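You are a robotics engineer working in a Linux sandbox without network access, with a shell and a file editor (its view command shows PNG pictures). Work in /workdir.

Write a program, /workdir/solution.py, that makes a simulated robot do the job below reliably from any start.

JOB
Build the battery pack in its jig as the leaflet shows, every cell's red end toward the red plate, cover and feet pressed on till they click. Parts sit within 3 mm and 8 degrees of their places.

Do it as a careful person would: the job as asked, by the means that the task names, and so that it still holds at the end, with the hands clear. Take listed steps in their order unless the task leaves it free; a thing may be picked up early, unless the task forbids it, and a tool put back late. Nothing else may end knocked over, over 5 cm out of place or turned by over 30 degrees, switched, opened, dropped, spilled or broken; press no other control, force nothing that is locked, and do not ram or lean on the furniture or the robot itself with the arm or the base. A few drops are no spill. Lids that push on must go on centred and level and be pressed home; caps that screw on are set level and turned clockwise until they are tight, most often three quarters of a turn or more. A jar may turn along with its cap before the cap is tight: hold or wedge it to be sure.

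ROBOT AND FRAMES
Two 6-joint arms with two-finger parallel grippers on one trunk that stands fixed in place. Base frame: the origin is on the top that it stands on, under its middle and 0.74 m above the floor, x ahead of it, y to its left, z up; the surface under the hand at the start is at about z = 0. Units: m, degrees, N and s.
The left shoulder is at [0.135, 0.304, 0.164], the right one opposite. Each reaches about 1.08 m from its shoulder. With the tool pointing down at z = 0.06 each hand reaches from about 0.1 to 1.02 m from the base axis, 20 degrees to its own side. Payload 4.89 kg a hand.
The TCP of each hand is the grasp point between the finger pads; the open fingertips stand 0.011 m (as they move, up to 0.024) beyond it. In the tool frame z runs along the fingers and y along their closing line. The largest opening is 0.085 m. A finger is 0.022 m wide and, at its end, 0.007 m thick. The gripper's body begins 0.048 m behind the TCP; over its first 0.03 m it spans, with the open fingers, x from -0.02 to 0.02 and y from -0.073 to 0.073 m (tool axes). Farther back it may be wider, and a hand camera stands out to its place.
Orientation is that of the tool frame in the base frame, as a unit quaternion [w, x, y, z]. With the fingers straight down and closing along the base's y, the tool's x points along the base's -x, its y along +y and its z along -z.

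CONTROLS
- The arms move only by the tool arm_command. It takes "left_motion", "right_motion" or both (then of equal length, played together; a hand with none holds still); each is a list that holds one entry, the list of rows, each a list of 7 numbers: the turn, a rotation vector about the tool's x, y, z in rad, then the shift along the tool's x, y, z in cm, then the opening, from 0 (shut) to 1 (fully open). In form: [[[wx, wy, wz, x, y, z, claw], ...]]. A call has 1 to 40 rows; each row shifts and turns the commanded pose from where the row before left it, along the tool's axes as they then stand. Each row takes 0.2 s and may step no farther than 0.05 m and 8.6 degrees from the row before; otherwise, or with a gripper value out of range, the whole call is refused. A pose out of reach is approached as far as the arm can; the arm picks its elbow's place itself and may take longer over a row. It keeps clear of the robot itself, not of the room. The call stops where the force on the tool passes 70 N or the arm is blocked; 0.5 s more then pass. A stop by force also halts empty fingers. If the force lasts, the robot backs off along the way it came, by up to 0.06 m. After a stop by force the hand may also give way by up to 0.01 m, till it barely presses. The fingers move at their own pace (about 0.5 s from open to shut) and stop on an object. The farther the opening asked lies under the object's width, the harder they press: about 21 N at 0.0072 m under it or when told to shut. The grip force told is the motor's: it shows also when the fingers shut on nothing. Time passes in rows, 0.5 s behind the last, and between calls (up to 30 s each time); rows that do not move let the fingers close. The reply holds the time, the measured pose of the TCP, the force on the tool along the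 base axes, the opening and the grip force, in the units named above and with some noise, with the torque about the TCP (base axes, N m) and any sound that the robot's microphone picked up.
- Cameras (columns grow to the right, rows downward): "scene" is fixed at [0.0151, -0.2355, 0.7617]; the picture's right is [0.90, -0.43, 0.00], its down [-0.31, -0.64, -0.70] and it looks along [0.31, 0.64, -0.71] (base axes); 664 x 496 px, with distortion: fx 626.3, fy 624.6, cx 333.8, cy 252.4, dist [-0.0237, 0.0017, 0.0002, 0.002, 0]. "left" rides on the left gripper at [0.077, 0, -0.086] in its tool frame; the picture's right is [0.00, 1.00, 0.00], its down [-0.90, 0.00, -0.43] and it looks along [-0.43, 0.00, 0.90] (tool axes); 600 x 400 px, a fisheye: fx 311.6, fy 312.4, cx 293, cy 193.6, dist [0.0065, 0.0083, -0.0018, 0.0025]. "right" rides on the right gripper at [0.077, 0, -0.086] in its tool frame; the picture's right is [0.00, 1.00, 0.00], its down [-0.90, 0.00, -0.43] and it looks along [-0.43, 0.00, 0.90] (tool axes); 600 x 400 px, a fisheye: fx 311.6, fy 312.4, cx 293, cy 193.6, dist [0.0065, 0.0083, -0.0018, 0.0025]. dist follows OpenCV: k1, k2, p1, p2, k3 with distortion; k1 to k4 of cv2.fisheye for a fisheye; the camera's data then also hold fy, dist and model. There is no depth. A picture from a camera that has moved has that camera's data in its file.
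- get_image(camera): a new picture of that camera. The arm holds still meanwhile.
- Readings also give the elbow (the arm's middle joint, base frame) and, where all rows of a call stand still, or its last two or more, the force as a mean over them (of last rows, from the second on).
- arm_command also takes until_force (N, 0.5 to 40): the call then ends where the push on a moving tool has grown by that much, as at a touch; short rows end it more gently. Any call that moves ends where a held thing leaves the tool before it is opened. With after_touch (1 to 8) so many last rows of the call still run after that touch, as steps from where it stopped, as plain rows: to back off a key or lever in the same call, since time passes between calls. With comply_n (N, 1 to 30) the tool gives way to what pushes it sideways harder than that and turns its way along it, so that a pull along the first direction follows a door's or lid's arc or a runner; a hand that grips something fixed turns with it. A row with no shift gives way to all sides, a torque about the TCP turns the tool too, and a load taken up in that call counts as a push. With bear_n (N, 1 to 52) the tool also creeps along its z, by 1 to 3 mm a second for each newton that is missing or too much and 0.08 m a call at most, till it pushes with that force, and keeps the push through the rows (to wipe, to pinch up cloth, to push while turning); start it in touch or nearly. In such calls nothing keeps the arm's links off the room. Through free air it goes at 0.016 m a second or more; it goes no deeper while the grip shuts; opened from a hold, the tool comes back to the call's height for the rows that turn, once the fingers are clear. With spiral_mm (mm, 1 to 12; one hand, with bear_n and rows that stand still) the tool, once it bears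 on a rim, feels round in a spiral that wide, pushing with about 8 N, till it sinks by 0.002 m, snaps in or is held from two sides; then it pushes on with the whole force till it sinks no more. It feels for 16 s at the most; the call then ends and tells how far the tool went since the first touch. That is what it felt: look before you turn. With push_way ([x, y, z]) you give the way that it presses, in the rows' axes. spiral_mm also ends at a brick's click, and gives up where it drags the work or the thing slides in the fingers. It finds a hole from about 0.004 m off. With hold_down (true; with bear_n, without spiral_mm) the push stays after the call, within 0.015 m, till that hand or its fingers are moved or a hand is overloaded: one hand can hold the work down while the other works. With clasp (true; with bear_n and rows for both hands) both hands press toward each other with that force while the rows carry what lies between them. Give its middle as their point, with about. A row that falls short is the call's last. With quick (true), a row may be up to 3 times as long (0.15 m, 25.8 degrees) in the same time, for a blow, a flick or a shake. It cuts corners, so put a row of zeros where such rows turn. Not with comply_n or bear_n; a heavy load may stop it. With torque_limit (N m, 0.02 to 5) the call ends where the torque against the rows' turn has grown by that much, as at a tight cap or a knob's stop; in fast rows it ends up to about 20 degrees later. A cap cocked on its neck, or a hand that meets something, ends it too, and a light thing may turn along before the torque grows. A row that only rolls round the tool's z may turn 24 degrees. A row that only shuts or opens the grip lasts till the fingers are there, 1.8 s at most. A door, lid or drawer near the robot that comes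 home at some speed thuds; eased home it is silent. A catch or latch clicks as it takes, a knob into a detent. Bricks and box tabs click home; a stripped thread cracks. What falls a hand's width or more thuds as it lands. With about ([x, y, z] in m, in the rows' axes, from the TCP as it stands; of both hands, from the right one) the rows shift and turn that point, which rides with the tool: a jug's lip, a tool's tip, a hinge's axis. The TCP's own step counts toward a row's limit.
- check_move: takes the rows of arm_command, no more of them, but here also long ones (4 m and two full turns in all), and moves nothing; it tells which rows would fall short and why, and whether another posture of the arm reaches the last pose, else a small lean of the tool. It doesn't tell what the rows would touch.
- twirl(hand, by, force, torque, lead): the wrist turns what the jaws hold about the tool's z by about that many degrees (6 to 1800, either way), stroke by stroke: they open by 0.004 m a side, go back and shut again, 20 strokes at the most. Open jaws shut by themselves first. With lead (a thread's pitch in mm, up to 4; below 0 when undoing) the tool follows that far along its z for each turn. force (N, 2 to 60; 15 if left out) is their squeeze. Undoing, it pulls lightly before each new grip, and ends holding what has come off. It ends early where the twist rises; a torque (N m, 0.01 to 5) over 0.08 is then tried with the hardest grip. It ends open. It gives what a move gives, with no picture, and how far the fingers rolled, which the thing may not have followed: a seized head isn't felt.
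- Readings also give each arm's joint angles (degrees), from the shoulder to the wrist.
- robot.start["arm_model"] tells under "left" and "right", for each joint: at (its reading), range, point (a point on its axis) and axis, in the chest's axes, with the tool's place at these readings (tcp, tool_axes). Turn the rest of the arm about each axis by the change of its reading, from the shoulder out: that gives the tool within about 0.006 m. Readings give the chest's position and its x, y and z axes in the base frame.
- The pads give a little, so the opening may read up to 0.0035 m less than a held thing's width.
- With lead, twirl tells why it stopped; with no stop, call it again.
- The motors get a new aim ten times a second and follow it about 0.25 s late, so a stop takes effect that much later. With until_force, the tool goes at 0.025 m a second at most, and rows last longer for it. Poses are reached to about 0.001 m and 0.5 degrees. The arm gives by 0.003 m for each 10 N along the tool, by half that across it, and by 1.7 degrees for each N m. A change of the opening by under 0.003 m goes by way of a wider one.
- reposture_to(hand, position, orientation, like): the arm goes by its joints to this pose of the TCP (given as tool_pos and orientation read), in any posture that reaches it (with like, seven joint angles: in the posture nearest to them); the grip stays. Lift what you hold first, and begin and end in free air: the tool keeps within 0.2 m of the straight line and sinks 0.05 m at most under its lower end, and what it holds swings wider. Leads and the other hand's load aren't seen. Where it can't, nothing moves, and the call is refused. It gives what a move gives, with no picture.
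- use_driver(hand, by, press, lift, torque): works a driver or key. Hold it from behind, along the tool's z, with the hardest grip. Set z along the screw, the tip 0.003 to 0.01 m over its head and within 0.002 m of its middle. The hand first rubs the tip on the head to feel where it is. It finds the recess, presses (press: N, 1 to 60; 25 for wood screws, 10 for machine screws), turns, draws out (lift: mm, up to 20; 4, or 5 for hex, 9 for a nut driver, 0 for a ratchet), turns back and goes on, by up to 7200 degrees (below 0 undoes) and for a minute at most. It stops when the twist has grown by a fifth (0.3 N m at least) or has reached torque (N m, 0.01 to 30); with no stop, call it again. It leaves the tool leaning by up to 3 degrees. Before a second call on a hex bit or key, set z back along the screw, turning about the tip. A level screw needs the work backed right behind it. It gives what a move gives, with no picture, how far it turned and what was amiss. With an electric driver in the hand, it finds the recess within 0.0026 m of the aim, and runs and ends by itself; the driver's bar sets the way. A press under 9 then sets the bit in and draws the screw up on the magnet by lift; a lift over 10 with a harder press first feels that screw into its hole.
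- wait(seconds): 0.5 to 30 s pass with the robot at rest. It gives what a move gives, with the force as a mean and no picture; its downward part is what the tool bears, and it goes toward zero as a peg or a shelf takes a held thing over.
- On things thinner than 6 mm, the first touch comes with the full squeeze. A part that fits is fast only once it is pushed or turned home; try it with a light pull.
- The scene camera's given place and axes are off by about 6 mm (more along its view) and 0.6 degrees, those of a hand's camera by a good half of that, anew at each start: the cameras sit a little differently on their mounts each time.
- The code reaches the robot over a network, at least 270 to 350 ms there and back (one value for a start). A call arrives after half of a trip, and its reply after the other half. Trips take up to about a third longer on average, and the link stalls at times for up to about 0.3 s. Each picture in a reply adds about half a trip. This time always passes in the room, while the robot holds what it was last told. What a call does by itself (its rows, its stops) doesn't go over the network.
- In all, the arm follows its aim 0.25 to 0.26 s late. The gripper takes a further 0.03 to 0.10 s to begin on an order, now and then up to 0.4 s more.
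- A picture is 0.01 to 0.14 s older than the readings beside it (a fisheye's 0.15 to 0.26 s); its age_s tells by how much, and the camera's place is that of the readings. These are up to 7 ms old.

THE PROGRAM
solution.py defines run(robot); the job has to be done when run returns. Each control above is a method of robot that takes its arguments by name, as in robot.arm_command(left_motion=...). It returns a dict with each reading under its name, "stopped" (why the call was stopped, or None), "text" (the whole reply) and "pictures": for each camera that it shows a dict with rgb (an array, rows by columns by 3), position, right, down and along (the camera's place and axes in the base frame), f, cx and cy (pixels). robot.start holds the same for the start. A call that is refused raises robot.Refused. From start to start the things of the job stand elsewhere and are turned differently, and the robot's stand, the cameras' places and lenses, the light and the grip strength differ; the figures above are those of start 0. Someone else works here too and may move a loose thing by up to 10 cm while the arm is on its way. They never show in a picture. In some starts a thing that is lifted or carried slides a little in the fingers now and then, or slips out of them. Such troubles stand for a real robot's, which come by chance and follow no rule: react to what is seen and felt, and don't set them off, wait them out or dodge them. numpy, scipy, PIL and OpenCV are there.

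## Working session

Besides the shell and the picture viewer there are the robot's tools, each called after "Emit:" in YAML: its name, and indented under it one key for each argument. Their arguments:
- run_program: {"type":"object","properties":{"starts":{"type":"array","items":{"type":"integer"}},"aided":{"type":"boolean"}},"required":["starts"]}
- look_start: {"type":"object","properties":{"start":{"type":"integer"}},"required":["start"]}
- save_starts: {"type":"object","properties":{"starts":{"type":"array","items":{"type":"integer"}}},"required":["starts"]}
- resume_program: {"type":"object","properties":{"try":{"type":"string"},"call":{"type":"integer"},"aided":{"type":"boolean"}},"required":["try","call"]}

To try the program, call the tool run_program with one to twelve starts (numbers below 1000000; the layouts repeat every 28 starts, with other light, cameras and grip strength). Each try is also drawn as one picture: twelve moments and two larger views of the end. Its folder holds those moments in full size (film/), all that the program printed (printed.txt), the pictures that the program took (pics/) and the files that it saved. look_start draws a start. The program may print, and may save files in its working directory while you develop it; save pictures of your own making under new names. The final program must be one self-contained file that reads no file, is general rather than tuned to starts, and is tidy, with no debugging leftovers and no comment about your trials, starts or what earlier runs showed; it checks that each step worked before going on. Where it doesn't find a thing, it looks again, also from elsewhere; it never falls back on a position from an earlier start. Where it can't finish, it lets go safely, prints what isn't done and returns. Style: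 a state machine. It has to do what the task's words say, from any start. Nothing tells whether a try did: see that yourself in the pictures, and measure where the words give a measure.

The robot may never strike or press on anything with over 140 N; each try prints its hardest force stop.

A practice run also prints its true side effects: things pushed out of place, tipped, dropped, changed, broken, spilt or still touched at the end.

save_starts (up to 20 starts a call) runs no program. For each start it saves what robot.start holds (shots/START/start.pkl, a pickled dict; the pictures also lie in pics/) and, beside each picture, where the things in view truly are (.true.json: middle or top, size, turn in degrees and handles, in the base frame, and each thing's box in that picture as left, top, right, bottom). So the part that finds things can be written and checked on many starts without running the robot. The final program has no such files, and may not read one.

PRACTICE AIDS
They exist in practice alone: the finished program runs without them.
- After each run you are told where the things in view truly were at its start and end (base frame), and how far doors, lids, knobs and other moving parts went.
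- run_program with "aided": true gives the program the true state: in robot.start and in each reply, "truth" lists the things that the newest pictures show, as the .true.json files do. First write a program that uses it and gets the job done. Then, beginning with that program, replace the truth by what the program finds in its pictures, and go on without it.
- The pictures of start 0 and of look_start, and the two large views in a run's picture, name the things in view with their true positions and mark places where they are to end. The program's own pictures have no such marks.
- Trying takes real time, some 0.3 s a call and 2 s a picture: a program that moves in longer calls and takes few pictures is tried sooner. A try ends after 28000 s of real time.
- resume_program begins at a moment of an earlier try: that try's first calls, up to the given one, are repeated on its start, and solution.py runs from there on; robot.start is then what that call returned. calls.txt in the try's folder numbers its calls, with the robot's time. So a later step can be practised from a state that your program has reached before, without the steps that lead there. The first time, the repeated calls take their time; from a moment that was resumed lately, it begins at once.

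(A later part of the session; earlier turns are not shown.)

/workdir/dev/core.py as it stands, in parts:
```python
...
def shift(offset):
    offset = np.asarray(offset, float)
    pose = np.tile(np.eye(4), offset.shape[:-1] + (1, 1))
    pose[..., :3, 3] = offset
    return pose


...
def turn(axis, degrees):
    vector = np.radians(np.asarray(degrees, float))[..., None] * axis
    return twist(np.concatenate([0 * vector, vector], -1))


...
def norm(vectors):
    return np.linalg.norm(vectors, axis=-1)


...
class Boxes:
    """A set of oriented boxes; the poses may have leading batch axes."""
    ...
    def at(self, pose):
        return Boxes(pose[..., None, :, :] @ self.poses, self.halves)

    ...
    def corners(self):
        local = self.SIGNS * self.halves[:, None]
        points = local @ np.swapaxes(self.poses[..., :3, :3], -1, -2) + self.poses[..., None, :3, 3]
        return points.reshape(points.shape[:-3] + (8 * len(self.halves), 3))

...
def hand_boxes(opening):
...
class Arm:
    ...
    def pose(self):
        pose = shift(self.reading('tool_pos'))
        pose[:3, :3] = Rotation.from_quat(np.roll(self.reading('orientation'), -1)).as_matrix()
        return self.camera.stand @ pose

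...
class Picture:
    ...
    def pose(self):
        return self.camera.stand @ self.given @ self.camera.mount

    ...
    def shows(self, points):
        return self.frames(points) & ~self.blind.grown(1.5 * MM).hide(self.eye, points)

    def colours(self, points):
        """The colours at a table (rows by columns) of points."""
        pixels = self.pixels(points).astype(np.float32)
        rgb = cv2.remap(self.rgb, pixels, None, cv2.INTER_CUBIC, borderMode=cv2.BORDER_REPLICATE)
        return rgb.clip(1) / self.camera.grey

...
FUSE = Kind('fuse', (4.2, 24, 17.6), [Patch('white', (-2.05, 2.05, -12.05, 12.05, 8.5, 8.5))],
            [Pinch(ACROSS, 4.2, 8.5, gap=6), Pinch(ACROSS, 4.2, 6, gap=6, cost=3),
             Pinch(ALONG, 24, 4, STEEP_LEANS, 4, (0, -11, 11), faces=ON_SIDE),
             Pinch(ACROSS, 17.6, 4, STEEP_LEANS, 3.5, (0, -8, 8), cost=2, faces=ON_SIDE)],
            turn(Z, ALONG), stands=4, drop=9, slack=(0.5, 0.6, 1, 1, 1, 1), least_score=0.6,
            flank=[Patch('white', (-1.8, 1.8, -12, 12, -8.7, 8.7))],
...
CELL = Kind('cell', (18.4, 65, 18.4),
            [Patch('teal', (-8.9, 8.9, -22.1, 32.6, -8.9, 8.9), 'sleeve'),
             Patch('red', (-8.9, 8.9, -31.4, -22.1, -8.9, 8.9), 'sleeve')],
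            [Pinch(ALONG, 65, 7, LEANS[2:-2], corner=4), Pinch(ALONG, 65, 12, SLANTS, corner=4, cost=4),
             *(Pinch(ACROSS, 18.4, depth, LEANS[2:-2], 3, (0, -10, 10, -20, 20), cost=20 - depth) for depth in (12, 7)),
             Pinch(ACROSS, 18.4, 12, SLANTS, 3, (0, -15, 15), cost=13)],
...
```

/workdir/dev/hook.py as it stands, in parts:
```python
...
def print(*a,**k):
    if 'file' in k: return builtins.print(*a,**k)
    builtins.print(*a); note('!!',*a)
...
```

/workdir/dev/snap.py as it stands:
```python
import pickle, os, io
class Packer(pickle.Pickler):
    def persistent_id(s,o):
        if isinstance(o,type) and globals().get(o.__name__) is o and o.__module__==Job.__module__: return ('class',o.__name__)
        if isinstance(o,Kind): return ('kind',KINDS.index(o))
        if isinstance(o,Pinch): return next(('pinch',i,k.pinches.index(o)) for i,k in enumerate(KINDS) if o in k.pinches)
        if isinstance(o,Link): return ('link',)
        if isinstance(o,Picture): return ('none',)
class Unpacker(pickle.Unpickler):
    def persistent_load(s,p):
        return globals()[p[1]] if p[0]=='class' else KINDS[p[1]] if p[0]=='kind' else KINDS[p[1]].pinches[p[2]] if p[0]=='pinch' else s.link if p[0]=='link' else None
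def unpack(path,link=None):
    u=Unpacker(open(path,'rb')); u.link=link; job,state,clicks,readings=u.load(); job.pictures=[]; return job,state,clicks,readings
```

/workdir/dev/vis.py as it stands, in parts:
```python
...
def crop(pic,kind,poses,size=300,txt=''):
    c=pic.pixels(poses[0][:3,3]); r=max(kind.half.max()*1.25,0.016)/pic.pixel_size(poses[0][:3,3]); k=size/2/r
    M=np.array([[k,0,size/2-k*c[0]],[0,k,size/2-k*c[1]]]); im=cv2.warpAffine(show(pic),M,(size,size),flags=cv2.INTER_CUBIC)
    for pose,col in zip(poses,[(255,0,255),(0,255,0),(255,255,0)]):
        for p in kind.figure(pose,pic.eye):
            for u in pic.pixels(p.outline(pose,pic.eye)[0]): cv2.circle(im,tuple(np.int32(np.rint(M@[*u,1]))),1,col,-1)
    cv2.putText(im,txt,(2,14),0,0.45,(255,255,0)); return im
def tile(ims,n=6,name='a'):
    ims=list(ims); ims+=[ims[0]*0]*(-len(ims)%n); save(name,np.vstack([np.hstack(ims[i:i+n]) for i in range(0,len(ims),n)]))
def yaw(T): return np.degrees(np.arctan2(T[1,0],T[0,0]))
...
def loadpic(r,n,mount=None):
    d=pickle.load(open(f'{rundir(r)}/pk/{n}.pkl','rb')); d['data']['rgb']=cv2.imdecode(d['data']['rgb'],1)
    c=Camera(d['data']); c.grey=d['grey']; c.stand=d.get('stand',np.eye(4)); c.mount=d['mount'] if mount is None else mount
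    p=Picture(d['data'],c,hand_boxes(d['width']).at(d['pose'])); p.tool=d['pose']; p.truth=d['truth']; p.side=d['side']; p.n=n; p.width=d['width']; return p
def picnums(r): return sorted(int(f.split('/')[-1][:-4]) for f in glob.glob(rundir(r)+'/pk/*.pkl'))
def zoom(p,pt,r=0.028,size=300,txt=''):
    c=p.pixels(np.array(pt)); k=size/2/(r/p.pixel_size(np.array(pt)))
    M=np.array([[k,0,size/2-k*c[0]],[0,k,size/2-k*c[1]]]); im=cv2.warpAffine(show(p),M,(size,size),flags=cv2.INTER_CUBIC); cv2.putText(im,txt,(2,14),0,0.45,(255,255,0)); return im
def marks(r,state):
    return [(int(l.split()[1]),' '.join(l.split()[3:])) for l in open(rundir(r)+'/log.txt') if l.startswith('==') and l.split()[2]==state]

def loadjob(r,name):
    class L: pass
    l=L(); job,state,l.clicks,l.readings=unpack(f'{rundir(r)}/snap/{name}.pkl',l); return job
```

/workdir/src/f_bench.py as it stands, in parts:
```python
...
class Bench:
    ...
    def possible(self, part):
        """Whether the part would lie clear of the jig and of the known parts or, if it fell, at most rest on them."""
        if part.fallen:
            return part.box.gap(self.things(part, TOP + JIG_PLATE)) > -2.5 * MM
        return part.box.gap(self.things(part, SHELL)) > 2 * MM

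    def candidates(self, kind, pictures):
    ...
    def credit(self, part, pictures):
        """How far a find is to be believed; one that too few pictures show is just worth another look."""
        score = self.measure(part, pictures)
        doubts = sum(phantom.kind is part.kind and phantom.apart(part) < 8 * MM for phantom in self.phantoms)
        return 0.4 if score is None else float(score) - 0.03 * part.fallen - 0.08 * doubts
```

```bash
cd /workdir; grep -v "^   push\|^  w \|^  seated\|^calib" runs/032_start3/out.txt | cut -c1-260 | sed -n '12,200p'
```

```text
  hover [-0.2 -0.1  3.3] 1.0 0.82 [('yellow c', [0, 1, 0], 0, 20.0)]
  feel 1.0 [ 0.6 -0.3  0.7] clicks 0
SEATED yellow plate [('yellow c', [1, -1, 0], 0, 90.0)]
blue plate right pinch 0 cost 5.9 drop 3.0 ['Seat']
  hover [-0.  -1.2 -5.4] 1.0 0.84 [('blue con', [-1, 1, 0], 0, 20.0)]
  feel 3.0 [0.3 0.3 2.2] clicks 0
SEATED blue plate [('blue con', [1, 0, 0], 0, 90.0)]
board right pinch 0 cost 3.0 drop 5.5 ['Seat']
  hover [-0.2 -0.   0.8] 1.0 0.79 [('green pr', [0, 0, 4], 0, -92.0)]
DROP CARRY 3 6 [0.261 0.239 0.077]
!! CARRY: harness drop
   cand board [(0.76, [304, 249, 4], -0.0, 1), (0.51, [282, 249, 4], -0.1, 0), (0.5, [304, 319, 2], -0.0, 1)]
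searched 3 []
  FOUND [([0.304, 0.249, 0.004], 92, -180, [('green pr', [-3, 0, 0], 94, -89.0)])]
board right pinch 2 cost 20.1 drop 3.0 ['Seat']
  hover [ -1.8  -0.2 -12.9] 0.3 0.68 [('green pr', [-2, 0, 0], 94, -89.0)]
!! CARRY: the right arm was stopped: stopped in row 22 (right hand): the held thing left the tool; the commanded pose is now the measured one
   cand board [(0.71, [317, 302, 19], 0.0, 0), (0.47, [292, 366, 6], 0.0, 0), (0.43, [272, 358, 8], -0.2, 0)]
   cand board [(0.71, [317, 302, 19], 0.0, 0), (0.47, [292, 366, 6], 0.0, 0), (0.43, [272, 358, 8], -0.2, 0)]
   cand board [(0.68, [317, 302, 20], 0.1, 1), (0.49, [292, 366, 5], 0.1, 0), (0.42, [272, 358, 8], -0.3, 0)]
searched 5 []
  FOUND [([0.317, 0.302, 0.02], 87, -161, [('green pr', [-4, -1, 0], 90, -70.0)])]
board left pinch 1 cost 5.1 drop 0.0 ['Hold', 'Seat']
  hover [-0.5  0.3 -0.4] 1.0 0.86 [('green pr', [-3, -2, 0], 90, -70.0)]
  feel 5.5 [0.8 0.4 6.6] clicks 0
SEATED board [('green pr', [1, 0, 3], 0, -90.0)]
fuse right pinch 0 cost 5.1 drop 7.5 ['Seat']
  hover [-0.5 -0.   4.7] 1.0 0.89 [('white th', [0, 1, 0], 0, -69.0)]
DROP CARRY 13 16 [0.261 0.141 0.078]
!! CARRY: harness drop
   cand fuse [(0.74, [467, 259, 17], -0.1, 1), (0.4, [405, 215, 13], 1.0, 1), (0.4, [405, 215, 13], 1.0, 1)]
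   cand fuse [(0.88, [275, 197, 13], 1.0, 0), (0.88, [275, 197, 13], 1.0, 0), (0.84, [463, 261, 14], 0.1, 0)]
   cand fuse [(0.88, [275, 197, 13], 1.0, 0), (0.88, [275, 197, 13], 1.0, 0), (0.84, [463, 261, 14], 0.1, 0)]
   cand fuse [(0.88, [275, 197, 13], 1.0, 0), (0.88, [275, 197, 13], 1.0, 0), (0.84, [463, 261, 14], 0.1, 0)]
   cand fuse [(0.84, [463, 261, 14], 0.1, 0), (0.83, [466, 258, 13], -0.0, 0), (0.5, [461, 259, 21], 0.3, 1)]
   cand fuse [(0.88, [275, 197, 13], 1.0, 0), (0.88, [275, 197, 13], 1.0, 0), (0.69, [463, 149, 15], -0.0, 0)]
   cand fuse [(0.88, [275, 197, 13], 1.0, 0), (0.88, [275, 197, 13], 1.0, 0), (0.69, [463, 149, 15], -0.0, 0)]
   cand fuse [(0.88, [275, 197, 13], 1.0, 0), (0.88, [275, 197, 13], 1.0, 0), (0.54, [463, 149, 14], 0.0, 0)]
   cand fuse [(0.9, [273, 196, 15], 1.0, 1), (0.9, [273, 196, 15], 1.0, 1), (0.74, [274, 196, 13], 1.0, 0)]
searched 11 []
  FOUND [([0.273, 0.196, 0.015], 4, -5, [('white th', [1, 0, 0], 0, -94.0)])]
!! PLAN: there is no way to take the fuse to its seat
   cand fuse [(0.92, [274, 196, 13], 1.0, 0), (0.92, [274, 196, 13], 1.0, 0), (0.89, [274, 196, 13], 1.0, 0)]
   cand fuse [(0.92, [274, 196, 13], 1.0, 0), (0.92, [274, 196, 13], 1.0, 0), (0.89, [274, 196, 13], 1.0, 0)]
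   cand fuse [(0.92, [274, 196, 13], 1.0, 0), (0.92, [274, 196, 13], 1.0, 0), (0.89, [274, 196, 13], 1.0, 0)]
   cand fuse [(0.92, [275, 196, 15], 1.0, 0), (0.92, [275, 196, 15], 1.0, 0), (0.89, [275, 196, 13], 1.0, 0)]
   cand fuse [(0.92, [275, 196, 15], 1.0, 0), (0.92, [275, 196, 15], 1.0, 0), (0.89, [275, 196, 13], 1.0, 0)]
   cand fuse [(0.92, [275, 196, 15], 1.0, 0), (0.92, [275, 196, 15], 1.0, 0), (0.89, [275, 196, 13], 1.0, 0)]
   cand fuse [(0.92, [275, 196, 15], 1.0, 0), (0.92, [275, 196, 15], 1.0, 0), (0.89, [275, 196, 13], 1.0, 0)]
   cand fuse [(0.92, [275, 196, 15], 1.0, 0), (0.92, [275, 196, 15], 1.0, 0), (0.89, [275, 196, 13], 1.0, 0)]
   cand fuse [(0.92, [275, 196, 15], 1.0, 0), (0.92, [275, 196, 15], 1.0, 0), (0.89, [275, 196, 13], 1.0, 0)]
   cand fuse [(0.92, [275, 196, 15], 1.0, 0), (0.92, [275, 196, 15], 1.0, 0), (0.89, [275, 196, 13], 1.0, 0)]
   cand fuse [(0.92, [275, 196, 15], 1.0, 0), (0.92, [275, 196, 15], 1.0, 0), (0.89, [275, 196, 13], 1.0, 0)]
searched 13 []
  FOUND [([0.464, 0.259, 0.018], 90, 179, [])]
fuse right pinch 2 cost 10.7 drop 5.0 ['Seat']
  hover [ 3.8 -1.4 28.5] 1.0 0.49 []
!! APPROACH: the fuse is not where it was seen
   cand fuse [(np.float64(0.52), [463, 262, 13], -0.2, 0), (np.float64(0.42), [412, 327, 6], -0.0, 1), (0.4, [271, 194, 13], 1.0, 0)]
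   cand fuse [(np.float64(0.96), [273, 196, 16], 1.0, 1), (np.float64(0.96), [273, 196, 16], 1.0, 1), (np.float64(0.7), [482, 258, 6], 1.0, 0)]
searched 4 []
  FOUND [([0.273, 0.196, 0.016], 10, 3, [('white th', [1, 0, -1], 0, -94.0)])]
!! PLAN: there is no way to take the fuse to its seat
HARNESS gives up fuse
back cell 1 right pinch 0 cost 2.8 drop 8.0 ['Seat']
  hover [-0.2 -0.2  2.8] 1.0 0.95 [('teal lit', [0, 0, 0], 0, 178.0)]
DROP CARRY 7 15 [0.291 0.248 0.074]
!! CARRY: harness drop
   cand cell [(0.8, [291, 252, 9], 1.0, 1), (0.58, [291, 253, 13], 1.0, 0), (0.45, [356, 323, 19], 1.0, 0)]
searched 3 []
  FOUND [([0.291, 0.252, 0.009], 0, 74, [('teal lit', [0, 1, 0], 46, -90.0)])]
back cell 1 right pinch 0 cost 2.5 drop 8.0 ['Seat']
  hover [ 0.1 -0.1 -1.3] 1.0 0.85 [('teal lit', [0, 1, 0], 46, -90.0)]
  feel 8.0 [0.2 0.3 8.4] clicks 0
SEATED back cell 1 [('teal lit', [-1, 0, 0], 53, -90.0)]
back cell 2 right pinch 0 cost 2.3 drop 8.0 ['Seat']
  hover [-0.1  0.  -2.3] 1.0 0.88 [('teal lit', [0, 0, 0], 0, 178.0)]
  feel 8.0 [-0.3  0.1  8.1] clicks 0
SEATED back cell 2 [('teal lit', [0, 0, 0], 7, -90.0)]
back cell 3 right pinch 0 cost 2.3 drop 8.0 ['Seat']
  hover [ 0.1 -0.3  2.5] 1.0 0.94 [('teal lit', [0, 1, 0], 0, -2.0)]
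DROP CARRY 4 14 [0.315 0.259 0.08 ]
!! CARRY: harness drop
   cand cell [(0.85, [313, 246, 13], 1.0, 0), (0.82, [313, 246, 13], 1.0, 1), (0.49, [352, 286, 16], 1.0, 0)]
searched 3 []
  FOUND [([0.313, 0.246, 0.013], 0, -74, [('teal lit', [0, 0, 2], 143, 3.0)])]
back cell 3 right pinch 0 cost 2.3 drop 8.0 ['Seat']
  hover [-0.1  0.3 -5.8] 1.0 0.95 [('teal lit', [0, 0, 2], 143, 3.0)]
  feel 8.0 [-0.3 -0.2  8.3] clicks 0
SEATED back cell 3 [('teal lit', [0, 0, 0], 143, -90.0)]
front cell 1 right pinch 0 cost 2.7 drop 8.0 ['Seat']
  hover [ 0.9 -0.3  1.7] 1.0 0.96 [('teal lit', [0, 0, 0], 1, -2.0)]
DROP CARRY 11 14 [0.226 0.293 0.074]
!! CARRY: harness drop
   cand cell [(0.79, [227, 293, 13], 1.0, 0), (0.51, [345, 209, 16], 1.0, 0), (0.46, [227, 304, 13], 1.0, 0)]
   cand cell [(0.7, [227, 293, 13], 1.0, 0), (0.55, [247, 157, 19], 1.0, 0), (0.51, [345, 209, 16], 1.0, 0)]
   cand cell [(0.7, [227, 293, 13], 1.0, 0), (0.53, [246, 146, 22], 1.0, 0), (0.51, [345, 209, 16], 1.0, 0)]
   cand cell [(0.7, [227, 293, 13], 1.0, 0), (0.53, [246, 146, 22], 1.0, 0), (0.51, [345, 209, 16], 1.0, 0)]
   cand cell [(0.7, [227, 293, 13], 1.0, 0), (0.53, [246, 146, 22], 1.0, 0), (0.51, [345, 209, 16], 1.0, 0)]
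   cand cell [(0.89, [225, 292, 18], 1.0, 1), (0.7, [227, 293, 13], 1.0, 0), (0.53, [246, 146, 22], 1.0, 0)]
searched 8 []
  FOUND [([0.225, 0.292, 0.018], 3, 178, [('teal lit', [1, 1, 0], 49, -90.0)])]
SEATED front cell 1 [('teal lit', [-1, 0, 0], 53, -90.0)]
front cell 2 left pinch 0 cost 2.5 drop 8.5 ['Seat']
  hover [ 0.2  0.6 -0.9] 1.0 0.97 [('teal lit', [0, 0, 0], 0, -2.0)]
  feel 8.5 [0.3 0.5 8.1] clicks 0
SEATED front cell 2 [('teal lit', [-1, 1, 0], 5, -90.0)]
front cell 3 left pinch 0 cost 2.3 drop 8.0 ['Seat']
  hover [ 0.1 -0.1  2. ] 1.0 0.91 [('teal lit', [0, 0, 0], 0, -2.0)]
DROP GRASP 6 7 [0.346 0.13  0.074]
!! GRASP: harness drop
   cand cell [(0.91, [347, 130, 13], 1.0, 1), (0.88, [347, 130, 13], 1.0, 1), (0.82, [247, 147, 19], 1.0, 0)]
searched 3 []
  FOUND []
front cell 3 left pinch 0 cost 2.3 drop 8.0 ['Seat']
  hover [ 0.2  0.3 -2.1] 1.0 0.97 [('teal lit', [0, -1, 0], 1, -2.0)]
  feel 8.0 [ 0.1 -0.3  8.3] clicks 0
SEATED front cell 3 [('teal lit', [-1, 0, 0], 7, -90.0)]
cover left pinch 0 cost 5.8 drop 0.0 ['Seat']
  hover [-0.5  2.9 -2.1] 1.0 0.86 [('pack cov', [0, -1, 2], 0, -91.0)]
DROP GRASP 7 8 [0.473 0.217 0.068]
!! GRASP: harness drop
   cand cover [(0.9, [473, 215, 7], 1.0, 1), (0.87, [473, 215, 7], 1.0, 1), (0.4, [353, 137, 7], 1.0, 0)]
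searched 3 []
  FOUND []
cover left pinch 0 cost 5.5 drop 0.0 ['Seat']
  hover [ 0.1  0.9 -2.6] 1.0 0.84 [('pack cov', [0, -1, 2], 0, -92.0)]
  feel 0.0 [-0.1  0.2  1.7] clicks 0
  feel 0.0 [0.2 0.6 1.4] clicks 0
SEATED cover [('pack cov', [0, 0, 2], 0, -90.0)]
foot 1 left pinch 0 cost 2.7 drop 0.0 ['Seat']
  hover [-0.   1.1 -2.2] 1.0 0.98 [('pack foo', [0, -1, 1], 0, -100.0)]
DROP CARRY 18 22 [0.246 0.319 0.077]
!! CARRY: harness drop
   cand foot [(0.77, [260, 321, 37], 1.0, 1), (0.77, [260, 321, 37], 1.0, 1), (0.77, [260, 321, 37], 1.0, 1)]
   cand foot [(0.77, [260, 321, 37], 1.0, 1), (0.77, [260, 321, 37], 1.0, 1), (0.77, [260, 321, 37], 1.0, 1)]
searched 4 []
  FOUND [([0.26, 0.321, 0.037], 2, 19, [('pack foo', [0, 0, -1], 0, 29.0)])]
foot 1 left pinch 0 cost 0.5 drop 0.0 ['Seat']
  hover [-0.4  0.1  0.7] 1.0 0.62 [('pack foo', [0, 0, -1], 0, 29.0)]
  feel 0.0 [0.3 0.  1.9] clicks 1
  feel 0.0 [-0.4 -0.1  1. ] clicks 2
SEATED foot 1 [('pack foo', [0, 0, 1], 0, 17.0)]
foot 2 right pinch 0 cost 4.9 drop 0.0 ['Seat']
  hover [-0.6  0.3  0.4] 1.0 0.99 [('pack foo', [0, 1, 1], 0, -89.0)]
DROP CARRY 13 18 [0.289 0.174 0.09 ]
!! CARRY: harness drop
   cand foot [(0.94, [314, 190, 9], 1.0, 1), (0.94, [314, 190, 9], 1.0, 1), (0.94, [314, 190, 9], 1.0, 1)]
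searched 3 []
  FOUND [([0.314, 0.19, 0.009], 4, -118, [('pack foo', [0, 0, 1], 180, -153.0)])]
foot 2 right pinch 0 cost 0.1 drop 0.0 ['Seat']
  hover [-0.4 -0.6 -2.2] 1.0 0.99 [('pack foo', [0, 1, 1], 180, -153.0)]
  feel 0.0 [ 0.1  0.  -0.5] clicks 2
!! PRESS: the foot 2 does not click and may be upside down
foot 2 left pinch 2 cost 10.5 drop 5.5 ['NoneType']
  hover [ 0.6  0.7 -0.1] 1.0 0.58 [('pack foo', [0, 0, 1], 180, -168.0)]
   cand foot [(0.89, [338, 46, 7], 0.0, 1), (0.81, [338, 46, 7], 0.2, 1), (0.76, [338, 46, 8], 1.0, 1)]
searched 3 []
  FOUND [([0.338, 0.046, 0.007], 90, 30, [('pack foo', [0, 0, 0], 90, -60.0)])]
foot 2 left pinch 1 cost 12.7 drop 6.5 ['NoneType']
  hover [0.7 0.3 2.2] 1.0 0.99 [('pack foo', [-1, 0, 0], 90, -60.0)]
   cand foot [(0.97, [448, 92, 5], 1.0, 1), (0.97, [448, 92, 5], 1.0, 1), (0.97, [448, 92, 5], 1.0, 1)]
searched 3 []
  FOUND []
foot 2 left pinch 0 cost 0.1 drop 0.0 ['Seat']
  hover [0.3 0.4 0.5] 1.0 0.99 [('pack foo', [0, -1, 1], 0, 10.0)]
  feel 0.0 [-0.2  0.3 -0.4] clicks 3
SEATED foot 2 [('pack foo', [0, 0, 1], 0, -13.0)]
!! The battery pack is built.
```

```bash
cd /workdir; grep -v "^   push\|^  w \|^  seated\|^calib\|^  feel" runs/032_start15/out.txt | sed 's/np.float64//g' | cut -c1-200 | uniq | awk '/cand/{c++; if(c>3) next} !/cand/{c=0} {print}' | sed -n '12,200p'
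```

```text
blue plate left pinch 1 cost 21.3 drop 7.5 ['Seat']
blue plate left pinch 1 cost 24.9 drop 7.0 ['Seat']
  hover [-1.   0.1 -1.2] 1.0 0.85 [('blue con', [1, 0, 0], 0, 7.0)]
!! CARRY: the left arm cannot take the blue plate there
   cand blue plate [(0.85, [189, 606, 9], 1.0, 1), (0.83, [189, 606, 9], 1.0, 1), (0.76, [188, 606, 13], 1.0, 1)]
searched 3 []
  FOUND [([0.189, 0.606, 0.009], 0, 164, [('blue con', [0, 0, 0], 0, 0.0)])]
blue plate left pinch 0 cost 3.8 drop 1.0 ['Seat']
  hover [0.3 0.3 0.6] 1.0 0.93 [('blue con', [0, -1, 0], 0, 0.0)]
SEATED blue plate [('blue con', [0, 1, 0], 8, -90.0)]
board left pinch 0 cost 9.7 drop 8.0 ['Seat']
  hover [ 0.3 -0.1  1. ] 1.0 0.82 [('green pr', [0, 0, 4], 0, -96.0)]
DROP CARRY 0 9 [0.393 0.435 0.108]
!! CARRY: harness drop
   cand board [(0.64, [394, 444, 12], 1.0, 1), (0.61, [394, 444, 12], 1.0, 1), (0.51, [402, 513, 12], 1.0, 1)]
searched 3 []
  FOUND []
board left pinch 0 cost 9.7 drop 8.0 ['Seat']
  hover [-0.1  0.2 -1.5] 1.0 0.85 [('green pr', [0, 0, 4], 0, -96.0)]
!! GRASP: the board is not between the fingers
   cand board [(0.72, [394, 444, 12], 1.0, 1), (0.69, [394, 444, 12], 1.0, 1), (0.55, [401, 513, 12], 1.0, 1)]
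searched 3 []
  FOUND []
board left pinch 0 cost 15.9 drop 9.0 ['Seat']
  hover [ 0.5 -0.1  1.7] 1.0 0.76 [('green pr', [0, 0, 4], 0, -96.0)]
SEATED board [('green pr', [0, 1, 3], 0, -90.0)]
fuse left pinch 0 cost 5.1 drop 7.5 ['Seat']
  hover [-0.5  0.   5.6] 1.0 0.98 [('white th', [-1, -1, 0], 0, -83.0)]
DROP GRASP 6 7 [0.322 0.685 0.077]
!! GRASP: harness drop
   cand fuse [(0.72, [325, 695, 13], -0.0, 1), (0.4, [256, 477, 13], 1.0, 0), (0.4, [256, 477, 13], 1.0, 0)]
   cand fuse [(0.72, [325, 695, 13], -0.0, 1), (0.4, [368, 564, 13], 1.0, 1), (0.4, [368, 564, 13], 1.0, 1)]
   cand fuse [(0.72, [325, 695, 13], -0.0, 1), (0.45, [403, 547, 2], -0.0, 1), (0.44, [401, 551, 2], 0.0, 1)]
searched 6 []
  FOUND [([0.325, 0.695, 0.013], 91, 7, [('white th', [0, 0, -1], 90, -83.0)])]
fuse left pinch 3 cost 3.3 drop 0.0 ['NoneType']
  hover [ 0.1  0.5 12.1] 1.0 0.96 [('white th', [0, 0, -1], 90, -83.0)]
!! GRASP: the fuse is not between the fingers
   cand fuse [(0.88, [325, 695, 13], -0.0, 1), (0.6, [325, 694, 12], -0.2, 1), (0.4, [256, 477, 13], 1.0, 0)]
searched 3 []
  FOUND [([0.325, 0.695, 0.013], 91, 6, [('white th', [0, 0, -1], 90, -83.0)])]
fuse left pinch 3 cost 7.3 drop 0.0 ['NoneType']
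  hover [-0.1  0.9 12.6] 1.0 0.94 [('white th', [0, -1, -1], 90, -83.0)]
   cand fuse [(0.88, [348, 638, 3], 0.2, 1), (0.79, [348, 639, 2], 0.0, 1), (0.4, [468, 447, 13], 1.0, 0)]
searched 3 []
  FOUND [([0.348, 0.638, 0.003], 77, -23, [('white th', [0, 1, -1], 90, -113.0)])]
fuse left pinch 2 cost 9.1 drop 0.0 ['Seat']
  hover [ -0.1   0.2 -31.1] 1.0 0.56 [('white th', [0, 0, -1], 90, -113.0)]
!! GRASP: the fuse is not between the fingers
   cand fuse [(0.86, [348, 638, 3], 0.2, 1), (0.78, [348, 637, 4], 0.3, 1), (0.4, [256, 487, 13], 1.0, 0)]
searched 3 []
  FOUND [([0.348, 0.638, 0.003], 80, -22, [('white th', [0, 1, -1], 90, -113.0)])]
fuse left pinch 2 cost 12.9 drop 5.0 ['Seat']
  hover [-1.   0.1 84.3] 1.0 0.56 [('white th', [1, 0, -1], 90, -113.0)]
!! GRASP: the fuse is not between the fingers
   cand fuse [(0.89, [340, 630, 3], 0.2, 1), (0.88, [340, 630, 3], 0.2, 1), (0.53, [404, 549, 2], -0.0, 0)]
searched 3 []
  FOUND [([0.34, 0.63, 0.003], 77, -32, [('white th', [0, 0, -1], 90, -123.0)])]
fuse left pinch 2 cost 11.9 drop 5.0 ['Seat']
  hover [-0.5  0.1 43.6] 1.0 0.55 [('white th', [1, 0, -1], 90, -123.0)]
!! GRASP: the fuse is not between the fingers
   cand fuse [(0.87, [329, 625, 3], 0.2, 1), (0.76, [329, 625, 2], 0.0, 1), (0.74, [329, 625, 2], 0.0, 1)]
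searched 3 []
  FOUND [([0.329, 0.625, 0.003], 77, -50, [('white th', [0, 0, -1], 90, -141.0)])]
fuse left pinch 2 cost 9.8 drop 0.0 ['Seat']
  hover [-0.2  1.2 -9.6] 1.0 0.57 [('white th', [0, -1, -1], 90, -141.0)]
!! GRASP: the fuse is not between the fingers
HARNESS gives up fuse
back cell 1 left pinch 0 cost 3.5 drop 9.0 ['Seat']
  hover [-0.2 -0.  -1.1] 1.0 0.95 [('teal lit', [0, 0, 0], 0, 174.0)]
DROP GRASP 6 7 [0.328 0.389 0.075]
!! GRASP: harness drop
   cand cell [(0.87, [328, 391, 13], 1.0, 1), (0.84, [328, 391, 13], 1.0, 1), (0.76, [332, 430, 14], 1.0, 0)]
searched 3 []
  FOUND []
back cell 1 left pinch 0 cost 3.5 drop 9.0 ['Seat']
  hover [-0.1 -0.1 -0. ] 1.0 0.96 [('teal lit', [0, 0, 0], 4, 174.0)]
SEATED back cell 1 [('teal lit', [-1, 0, 0], 7, -90.0)]
back cell 2 left pinch 0 cost 3.7 drop 9.0 ['Seat']
  hover [-0.1  0.1 -4.1] 1.0 0.96 [('teal lit', [0, 0, 0], 0, -6.0)]
SEATED back cell 2 [('teal lit', [0, 0, 0], 4, -90.0)]
back cell 3 left pinch 0 cost 3.8 drop 9.0 ['Seat']
  hover [-0.1 -0.1 -1.1] 1.0 0.96 [('teal lit', [0, 1, 0], 0, -6.0)]
DROP CARRY 8 14 [0.281 0.376 0.077]
!! CARRY: harness drop
   cand cell [(0.46, [321, 391, 13], 1.0, 0), (0.4, [245, 490, 30], 1.0, 0), (0.4, [245, 500, 30], 1.0, 0)]
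   cand cell [(0.8, [320, 389, 21], 1.0, 0), (0.46, [321, 391, 13], 1.0, 0), (0.45, [318, 399, 18], 1.0, 0)]
   cand cell [(0.77, [320, 389, 21], 1.0, 0), (0.41, [317, 399, 18], 1.0, 0), (0.33, [323, 392, 13], 1.0, 0)]
searched 20 [('cell', 1)]
  FOUND []
back cell 3 left pinch 0 cost 3.8 drop 9.0 ['Seat']
  hover [-0.3 -0.1 -4.1] 1.0 0.91 [('teal lit', [0, 0, 0], 0, -6.0)]
SEATED back cell 3 [('teal lit', [1, 1, 0], 6, -90.0)]
front cell 1 left pinch 0 cost 4.5 drop 9.0 ['Seat']
  hover [-0.3 -0.1 -1.1] 1.0 0.92 [('teal lit', [0, 0, 0], 0, -6.0)]
DROP CARRY 3 16 [0.305 0.392 0.1  ]
!! CARRY: harness drop
   cand cell [(0.88, [308, 376, 13], 1.0, 0), (0.85, [308, 376, 13], 1.0, 0), (0.81, [352, 400, 13], 1.0, 1)]
   cand cell [(0.88, [308, 376, 13], 1.0, 0), (0.85, [308, 376, 13], 1.0, 0), (0.55, [247, 358, 18], 1.0, 0)]
   cand cell [(0.88, [308, 376, 13], 1.0, 0), (0.85, [308, 376, 13], 1.0, 0), (0.59, [247, 347, 18], 1.0, 0)]
searched 20 [('cell', 1)]
  FOUND []
front cell 1 left pinch 0 cost 4.3 drop 9.0 ['Seat']
  hover [-0.2  0.3  2.5] 1.0 0.96 [('teal lit', [-1, 0, 3], 7, -51.0)]
SEATED front cell 1 [('teal lit', [-1, 0, 0], 8, -90.0)]
front cell 2 left pinch 0 cost 6.1 drop 9.0 ['Seat']
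  hover [-0.2  0.  -1.7] 1.0 0.92 [('teal lit', [0, 0, 0], 0, 174.0)]
SEATED front cell 2 [('teal lit', [-1, 0, 0], 7, -90.0)]
!! PLAN: the front cell 3 was not found
   cand cell [(0.87, [247, 347, 19], 1.0, 0), (0.83, [307, 376, 13], 1.0, 0), (0.8, [307, 376, 13], 1.0, 0)]
   cand cell [(0.87, [247, 347, 19], 1.0, 0), (0.82, [307, 375, 15], 1.0, 0), (0.8, [307, 376, 13], 1.0, 0)]
   cand cell [(0.82, [307, 375, 15], 1.0, 0), (0.8, [307, 376, 13], 1.0, 0), (0.68, [248, 349, 23], 1.0, 0)]
searched 20 [('cell', 1)]
  FOUND []
!! PLAN: the front cell 3 was not found
HARNESS gives up front cell 3
cover right pinch 0 cost 13.0 drop 0.0 ['Seat']
  hover [-0.5  1.1  1.1] 1.0 0.97 [('pack cov', [1, -1, 2], 0, -92.0)]
DROP CARRY 0 8 [0.426 0.377 0.068]
!! CARRY: harness drop
   cand cover [(0.81, [451, 406, 7], 1.0, 1), (0.78, [451, 406, 7], 1.0, 1), (0.78, [451, 406, 7], 1.0, 1)]
searched 3 []
  FOUND []
cover right pinch 0 cost 11.2 drop 0.0 ['Seat']
  hover [-0.5  0.4 -1.2] 1.0 0.96 [('pack cov', [1, -1, 2], 0, -89.0)]
SEATED cover [('pack cov', [0, 0, 2], 0, -90.0)]
foot 1 left pinch 0 cost 0.9 drop 0.0 ['Seat']
  hover [ 0.8  0.  -3.3] 1.0 0.98 [('pack foo', [-1, 0, 1], 0, -122.0)]
DROP GRASP 7 8 [0.466 0.694 0.074]
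!! GRASP: harness drop
   cand foot [(0.95, [447, 693, 5], 1.0, 1), (0.95, [447, 693, 5], 1.0, 1), (0.95, [447, 693, 5], 1.0, 1)]
searched 3 []
  FOUND []
foot 1 left pinch 0 cost 0.8 drop 0.0 ['Seat']
  hover [-0.   0.7  4.1] 1.0 0.98 [('pack foo', [0, -1, 1], 180, -42.0)]
!! PRESS: the foot 1 does not click and may be upside down
foot 1 left pinch 2 cost 10.6 drop 5.5 ['NoneType']
  hover [-0.   1.  -5.8] 1.0 0.59 [('pack foo', [1, 0, 1], 180, 74.0)]
   cand foot [(0.9, [434, 267, 5], 1.0, 1), (0.9, [434, 267, 5], 1.0, 1), (0.9, [434, 267, 5], 1.0, 1)]
searched 3 []
  FOUND []
foot 1 left pinch 0 cost 0.7 drop 0.0 ['Seat']
  hover [0.2 0.2 0.8] 1.0 0.99 [('pack foo', [0, 0, 1], 0, -5.0)]
SEATED foot 1 [('pack foo', [0, 0, 1], 0, 16.0)]
foot 2 left pinch 0 cost 1.2 drop 0.0 ['Seat']
  hover [ 0.8 -0.1  2.4] 1.0 0.98 [('pack foo', [0, -1, 1], 0, -111.0)]
DROP CARRY 12 15 [0.233 0.321 0.083]
!! CARRY: harness drop
   cand foot [(0.4, [442, 215, 5], 1.0, 1), (0.4, [442, 215, 5], 1.0, 1), (0.4, [442, 215, 5], 1.0, 1)]
   cand foot [(0.4, [40, 535, 5], 1.0, 1), (0.4, [40, 535, 5], 1.0, 1), (0.4, [40, 535, 5], 1.0, 1)]
   cand foot [(0.39, [477, 215, 7], 0.0, 1), (0.38, [477, 214, 5], 1.0, 1), (0.38, [477, 214, 5], 1.0, 1)]
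searched 20 [('foot', 1)]
  FOUND []
!! PLAN: the foot 2 was not found
   cand foot [(0.48, [478, 214, 4], 0.0, 1), (0.43, [477, 215, 7], 0.0, 1), (0.4, [80, 748, 26], 1.0, 1)]
   cand foot [(0.4, [80, 748, 26], 1.0, 1), (0.4, [80, 748, 26], 1.0, 1), (0.4, [80, 748, 26], 1.0, 1)]
   cand foot [(0.42, [478, 214, 3], -0.0, 1), (0.41, [446, 214, 3], 0.1, 0), (0.4, [477, 215, 7], 0.0, 1)]
searched 20 [('foot', 1)]
  FOUND []
!! PLAN: the foot 2 was not found
HARNESS gives up foot 2
!! The battery pack is built.
```

```bash
cd /workdir/dev; python3 - <<'E'
from vis import *
r='32_15'; m=[n for n,s in marks(r,'SEARCH') if s.startswith('foot 2')][0]
ns=[n for n in picnums(r) if n>m][:3]
ims=[zoom(loadpic(r,n),(0.243,0.329,0.034),0.045,400,str(n)) for n in ns]
print([t for t in loadpic(r,ns[0]).truth if 'foot' in t['name']])
m=[n for n,s in marks(r,'SEARCH') if s.startswith('back cell 3')][0]
ns=[n for n in picnums(r) if n>m][:3]
ims+=[zoom(loadpic(r,n),(0.32,0.389,0.015),0.08,400,str(n)) for n in ns]
print([(t['centre'],t['yaw'],t['tilt'],t['foot_top_z']) for t in loadpic(r,ns[0]).truth if 'cell' in t['name']])
m=[n for n,s in marks(r,'SEARCH') if s.startswith('fuse')][2]
ns=[n for n in picnums(r) if n>m][:3]
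ims+=[crop(loadpic(r,n),FUSE,[shift([0.348,0.638,0.003])@turn(Z,-23)@turn(Y,77)],400,str(n)) for n in ns]
print([t for t in loadpic(r,ns[0]).truth if 'fuse' in t['name']])
tile(ims,3)
E
cd ..; awk '/== .* GRASP fuse/{f=1} /== .* (RECOVER|CARRY)/{f=0} f' runs/032_start15/log.txt | cut -c1-170 | head -60
```

```text
[{'name': 'pack foot', 'centre': [0.247, 0.329, 0.036], 'size': [0.013, 0.013, 0.011], 'yaw': -73.0, 'tilt': 0, 'foot_top_z': [0.03, 0.041]}, {'name': 'pack foot', 'centre': [0.232, 0.518, 0.036], 'size': [0.013, 0.013, 0.011], 'yaw': 16.0, 'tilt': 0, 'foot_top_z': [0.03, 0.041]}]
[([0.247, 0.42, 0.018], -90.0, 4, [0.008, 0.028]), ([0.32, 0.389, 0.022], -74.0, 139, [0.0, 0.043]), ([0.337, 0.469, 0.013], 174.0, 0, [0.004, 0.023]), ([0.332, 0.43, 0.013], -6.0, 0, [0.004, 0.023]), ([0.246, 0.493, 0.018], -90.0, 7, [0.007, 0.028]), ([0.324, 0.352, 0.013], -6.0, 0, [0.004, 0.023])]
[{'name': 'white thermal fuse', 'centre': [0.348, 0.639, 0.002], 'size': [0.024, 0.004, 0.018], 'yaw': -113.0, 'tilt': 90, 'foot_top_z': [0.0, 0.004]}]
== 265 GRASP fuse cpu 62
266 arm_command {'left_motion': 4} t 496.6 pos [0.3207, 0.6773, 0.0501] F [0.9, -0.4, 0.2] w 0.0168 0.0 None []
267 arm_command {'left_motion': 4, 'until_force': 6} t 498.2 pos [0.3217, 0.6849, 0.0362] F [-0.6, -0.2, 0.1] w 0.0168 0.0 None []
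268 arm_command {'left_motion': 3} t 500.0 pos [0.3217, 0.6848, 0.0363] F [0.0, 0.4, 0.1] w 0.0041 29.8 None []
269 arm_command {'left_motion': 9} t 502.7 pos [0.3216, 0.6845, 0.076] F [0.0, -0.8, 0.0] w 0.0127 0.0 None []
270 arm_command {'left_motion': 3} t 504.4 pos [0.3216, 0.6845, 0.076] F [0.3, -0.1, -0.1] w 0.0 27.2 None []
== 293 GRASP fuse cpu 88
294 arm_command {'left_motion': 4} t 570.4 pos [0.3254, 0.685, 0.0527] F [-0.2, 0.0, -0.1] w 0.0243 0.0 None []
295 arm_command {'left_motion': 3, 'until_force': 6} t 571.9 pos [0.327, 0.6866, 0.0391] F [-0.4, 0.4, 0.3] w 0.0243 0.0 None []
296 arm_command {'left_motion': 2} t 573.1 pos [0.3262, 0.6873, 0.0391] F [0.3, 0.1, -0.4] w 0.0243 0.0 None []
297 arm_command {'left_motion': 2} t 574.4 pos [0.3268, 0.6867, 0.0389] F [-0.3, 0.6, 0.1] w 0.0243 0.0 None []
298 arm_command {'left_motion': 2} t 575.7 pos [0.3259, 0.686, 0.039] F [0.3, 0.3, -0.5] w 0.0243 0.0 None []
299 arm_command {'left_motion': 3} t 577.4 pos [0.326, 0.6859, 0.039] F [0.8, 0.0, -0.1] w 0.0 27.8 None []
== 314 GRASP fuse cpu 96
315 arm_command {'left_motion': 4} t 616.5 pos [0.3249, 0.6941, 0.0514] F [0.8, -0.7, -0.3] w 0.0247 0.2 None []
316 arm_command {'left_motion': 3, 'until_force': 6} t 618.0 pos [0.3244, 0.6986, 0.0368] F [-0.2, -0.3, -0.1] w 0.0247 0.0 None []
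317 arm_command {'left_motion': 3} t 619.6 pos [0.3245, 0.6982, 0.037] F [0.6, 0.1, 0.1] w 0.0181 33.8 None []
318 arm_command {'left_motion': 7} t 621.9 pos [0.3254, 0.6985, 0.0724] F [-1.0, 0.0, 0.3] w 0.0181 33.6 None []
== 338 GRASP fuse cpu 101
339 arm_command {'left_motion': 4} t 665.0 pos [0.371, 0.6267, 0.0465] F [0.5, -0.1, 1.2] w 0.0319 0.2 None []
340 arm_command {'left_motion': 4, 'until_force': 6} t 666.7 pos [0.3667, 0.629, 0.0328] F [0.5, 0.3, -1.1] w 0.0319 0.0 None []
341 arm_command {'left_motion': 3} t 668.4 pos [0.3668, 0.629, 0.0329] F [1.1, 0.3, -0.3] w 0.0001 26.2 None []
== 356 GRASP fuse cpu 106
357 arm_command {'left_motion': 4} t 697.7 pos [0.3655, 0.6352, 0.0422] F [-0.1, 0.7, -0.3] w 0.0325 0.0 None []
358 arm_command {'left_motion': 4, 'until_force': 6} t 699.4 pos [0.3577, 0.6365, 0.0289] F [0.4, -0.3, 0.6] w 0.0325 0.0 None []
359 arm_command {'left_motion': 3} t 701.5 pos [0.3578, 0.6364, 0.0291] F [1.1, 0.6, 0.5] w 0.0001 24.1 None []
== 375 GRASP fuse cpu 111
376 arm_command {'left_motion': 4} t 733.3 pos [0.3544, 0.6223, 0.0426] F [0.5, -0.1, 0.3] w 0.0327 0.1 None []
377 arm_command {'left_motion': 3, 'until_force': 6} t 734.8 pos [0.3476, 0.626, 0.0292] F [-0.1, 0.2, -0.2] w 0.0327 0.0 None []
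378 arm_command {'left_motion': 3} t 736.7 pos [0.3477, 0.626, 0.0293] F [-0.1, 0.0, 0.5] w 0.0 24.8 None []
== 393 GRASP fuse cpu 117
394 arm_command {'left_motion': 4} t 767.8 pos [0.3435, 0.6048, 0.046] F [-0.4, 1.0, -0.8] w 0.0316 0.0 None []
395 arm_command {'left_motion': 4, 'until_force': 6} t 769.4 pos [0.3419, 0.6088, 0.0318] F [0.6, -0.3, -0.6] w 0.0316 0.0 None []
396 arm_command {'left_motion': 2} t 770.7 pos [0.3424, 0.6093, 0.0314] F [-0.2, 0.2, 0.7] w 0.0316 0.1 None []
397 arm_command {'left_motion': 2} t 772.0 pos [0.3426, 0.6096, 0.0305] F [0.3, 0.2, -0.2] w 0.0316 0.1 None []
398 arm_command {'left_motion': 2} t 773.3 pos [0.3411, 0.6098, 0.0314] F [0.1, 0.1, -0.2] w 0.0316 0.1 None []
399 arm_command {'left_motion': 3} t 775.0 pos [0.3411, 0.6097, 0.0314] F [-0.3, -0.5, -0.1] w 0.0001 27.2 None []
```

View /workdir/view/a.png

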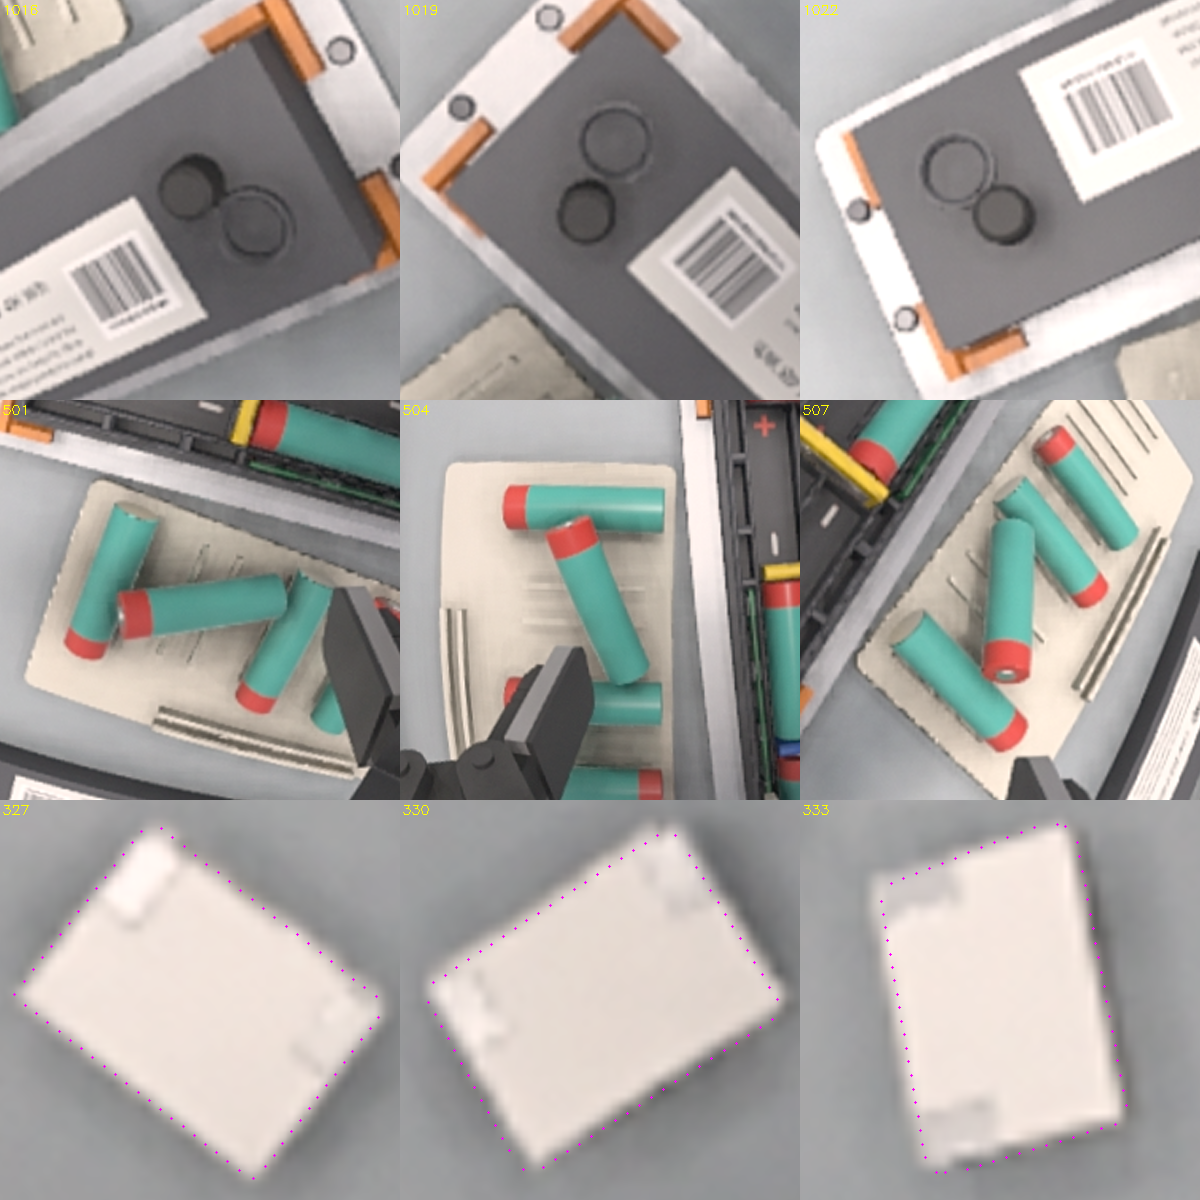

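```bash
cd /workdir/dev; python3 - <<'E'
from vis import *
r='32_15'; m=[n for n,s in marks(r,'SEARCH') if s.startswith('front cell 3')][0]
job=loadjob(r,f'{m}_SEARCH'); b=job.bench
ns=[n for n in picnums(r) if n>m][:20]
P=[loadpic(r,n) for n in ns]; c=np.array((0.315,0.374,0.013))
print([(t['centre'],t['yaw'],t['tilt'],t['foot_top_z']) for p in P[:3] for t in p.truth if 'cell' in t['name']])
b.stretch=lambda *a:tuple((x-0.07,x+0.07) for x in (c-b.jig[:3,3])[:2])
sc={}
for p in b.candidates(CELL,P):
    s0=p.pose.copy(); sc[p]=b.credit(p,P); print((s0[:3,3]*1000).round(),round(yaw(s0)),p.fallen,'->',(p.pose[:3,3]*1000).round(),round(yaw(p.pose)),round(sc[p],2),b.possible(p))
best=max(sc,key=sc.get)
V=sorted([p for p in P if p.shows(c+Boxes.SIGNS*0.02).all()],key=lambda p:norm(p.eye-c))[:3]
ims=[crop(p,CELL,[best.pose],400,str(p.n)) for p in V]
m=[n for n,s in marks(r,'SEARCH') if s.startswith('foot 2')][0]
for n in [n for n in picnums(r) if n>m][:3]:
    p=loadpic(r,n); print('foot',p.colours(np.array([[(0.247,0.329,0.040),(0.255,0.315,0.030),(0.225,0.335,0.030)]])).round(2).tolist())
for g in (338,356,375):
    job=loadjob(r,f'{g}_GRASP'); h=job.hold; t=job.part.pose@h.grip
    cs=hand_boxes(0.024).at(t); print(g,'slant',np.degrees(np.arccos(-t[2,2])).round(),'lowest corners',np.sort(cs.corners()[:,2])[:8].round(4),'part',job.part.pose[:3].round(3).tolist())
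    n=[n for n in picnums(r) if n<=g][-1]; ims.append(crop(loadpic(r,n),FUSE,[job.part.pose],400,str(n)))
tile(ims,3)
E
```

```text
[([0.247, 0.42, 0.018], -90.0, 6, [0.008, 0.028]), ([0.225, 0.493, 0.018], -90.0, 8, [0.007, 0.028]), ([0.225, 0.42, 0.018], -90.0, 7, [0.007, 0.028]), ([0.248, 0.348, 0.018], -90.0, 7, [0.007, 0.028]), ([0.247, 0.493, 0.018], -90.0, 7, [0.007, 0.028]), ([0.308, 0.376, 0.014], -19.0, 37, [0.0, 0.028]), ([0.247, 0.42, 0.018], -90.0, 6, [0.008, 0.028]), ([0.225, 0.493, 0.018], -90.0, 8, [0.007, 0.028]), ([0.225, 0.42, 0.018], -90.0, 7, [0.007, 0.028]), ([0.248, 0.348, 0.018], -90.0, 7, [0.007, 0.028]), ([0.247, 0.493, 0.018], -90.0, 7, [0.007, 0.028]), ([0.308, 0.376, 0.014], -19.0, 37, [0.0, 0.028]), ([0.247, 0.42, 0.018], -90.0, 6, [0.008, 0.028]), ([0.225, 0.493, 0.018], -90.0, 8, [0.007, 0.028]), ([0.225, 0.42, 0.018], -90.0, 7, [0.007, 0.028]), ([0.248, 0.348, 0.018], -90.0, 7, [0.007, 0.028]), ([0.247, 0.493, 0.018], -90.0, 7, [0.007, 0.028]), ([0.308, 0.376, 0.014], -19.0, 37, [0.0, 0.028])]
[305. 377.  13.] 68 False -> [307. 376.  13.] 71 0.81 False
[295. 381.  13.] -112 False -> [297. 379.  13.] -109 0.44 False
[265. 380.  13.] 105 False -> [268. 381.  13.] 101 0.08 False
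[255. 378.  13.] -75 False -> [258. 380.  13.] -81 0.12 False
[305. 377.  17.] 74 True -> [307. 376.  13.] 71 0.78 False
[295. 380.  17.] -106 True -> [297. 379.  13.] -108 0.41 False
[245. 346.  30.] 0 True -> [247. 346.  22.] 0 0.39 False
[245. 357.  30.] 180 True -> [247. 358.  22.] -179 0.31 False
[245. 431.   9.] 0 True -> [245. 431.   9.] 0 -0.03 False
[245. 442.   9.] 180 True -> [245. 442.   9.] 180 -0.03 False
[245. 419.  30.] 0 True -> [248. 420.  21.] -4 0.55 False
[245. 429.  30.] 180 True -> [247. 436.  25.] -178 0.24 False
foot [[[0.4099999964237213, 0.38999998569488525, 0.3799999952316284], [0.6399999856948853, 0.6100000143051147, 0.6299999952316284], [0.41999998688697815, 0.4000000059604645, 0.4300000071525574]]]
foot [[[0.4000000059604645, 0.3799999952316284, 0.3799999952316284], [0.6399999856948853, 0.6100000143051147, 0.6200000047683716], [0.47999998927116394, 0.46000000834465027, 0.4699999988079071]]]
foot [[[0.6000000238418579, 0.5600000023841858, 0.550000011920929], [0.8299999833106995, 0.7900000214576721, 0.800000011920929], [0.7799999713897705, 0.7400000095367432, 0.75]]]
338 slant 27.0 lowest corners [0.0054 0.0057 0.0064 0.0066 0.0154 0.0156 0.0163 0.0166] part [[0.219, 0.418, 0.882, 0.348], [-0.068, 0.908, -0.413, 0.639], [-0.973, 0.031, 0.227, 0.003]]
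356 slant 30.0 lowest corners [0.0015 0.0021 0.0039 0.0044 0.0124 0.0129 0.0147 0.0153] part [[0.148, 0.308, 0.94, 0.347], [-0.126, 0.948, -0.291, 0.639], [-0.981, -0.076, 0.179, 0.003]]
375 slant 27.0 lowest corners [0.0025 0.0028 0.0038 0.0041 0.0125 0.0128 0.0138 0.0141] part [[0.174, 0.506, 0.845, 0.339], [-0.148, 0.861, -0.486, 0.63], [-0.974, -0.041, 0.224, 0.003]]
```

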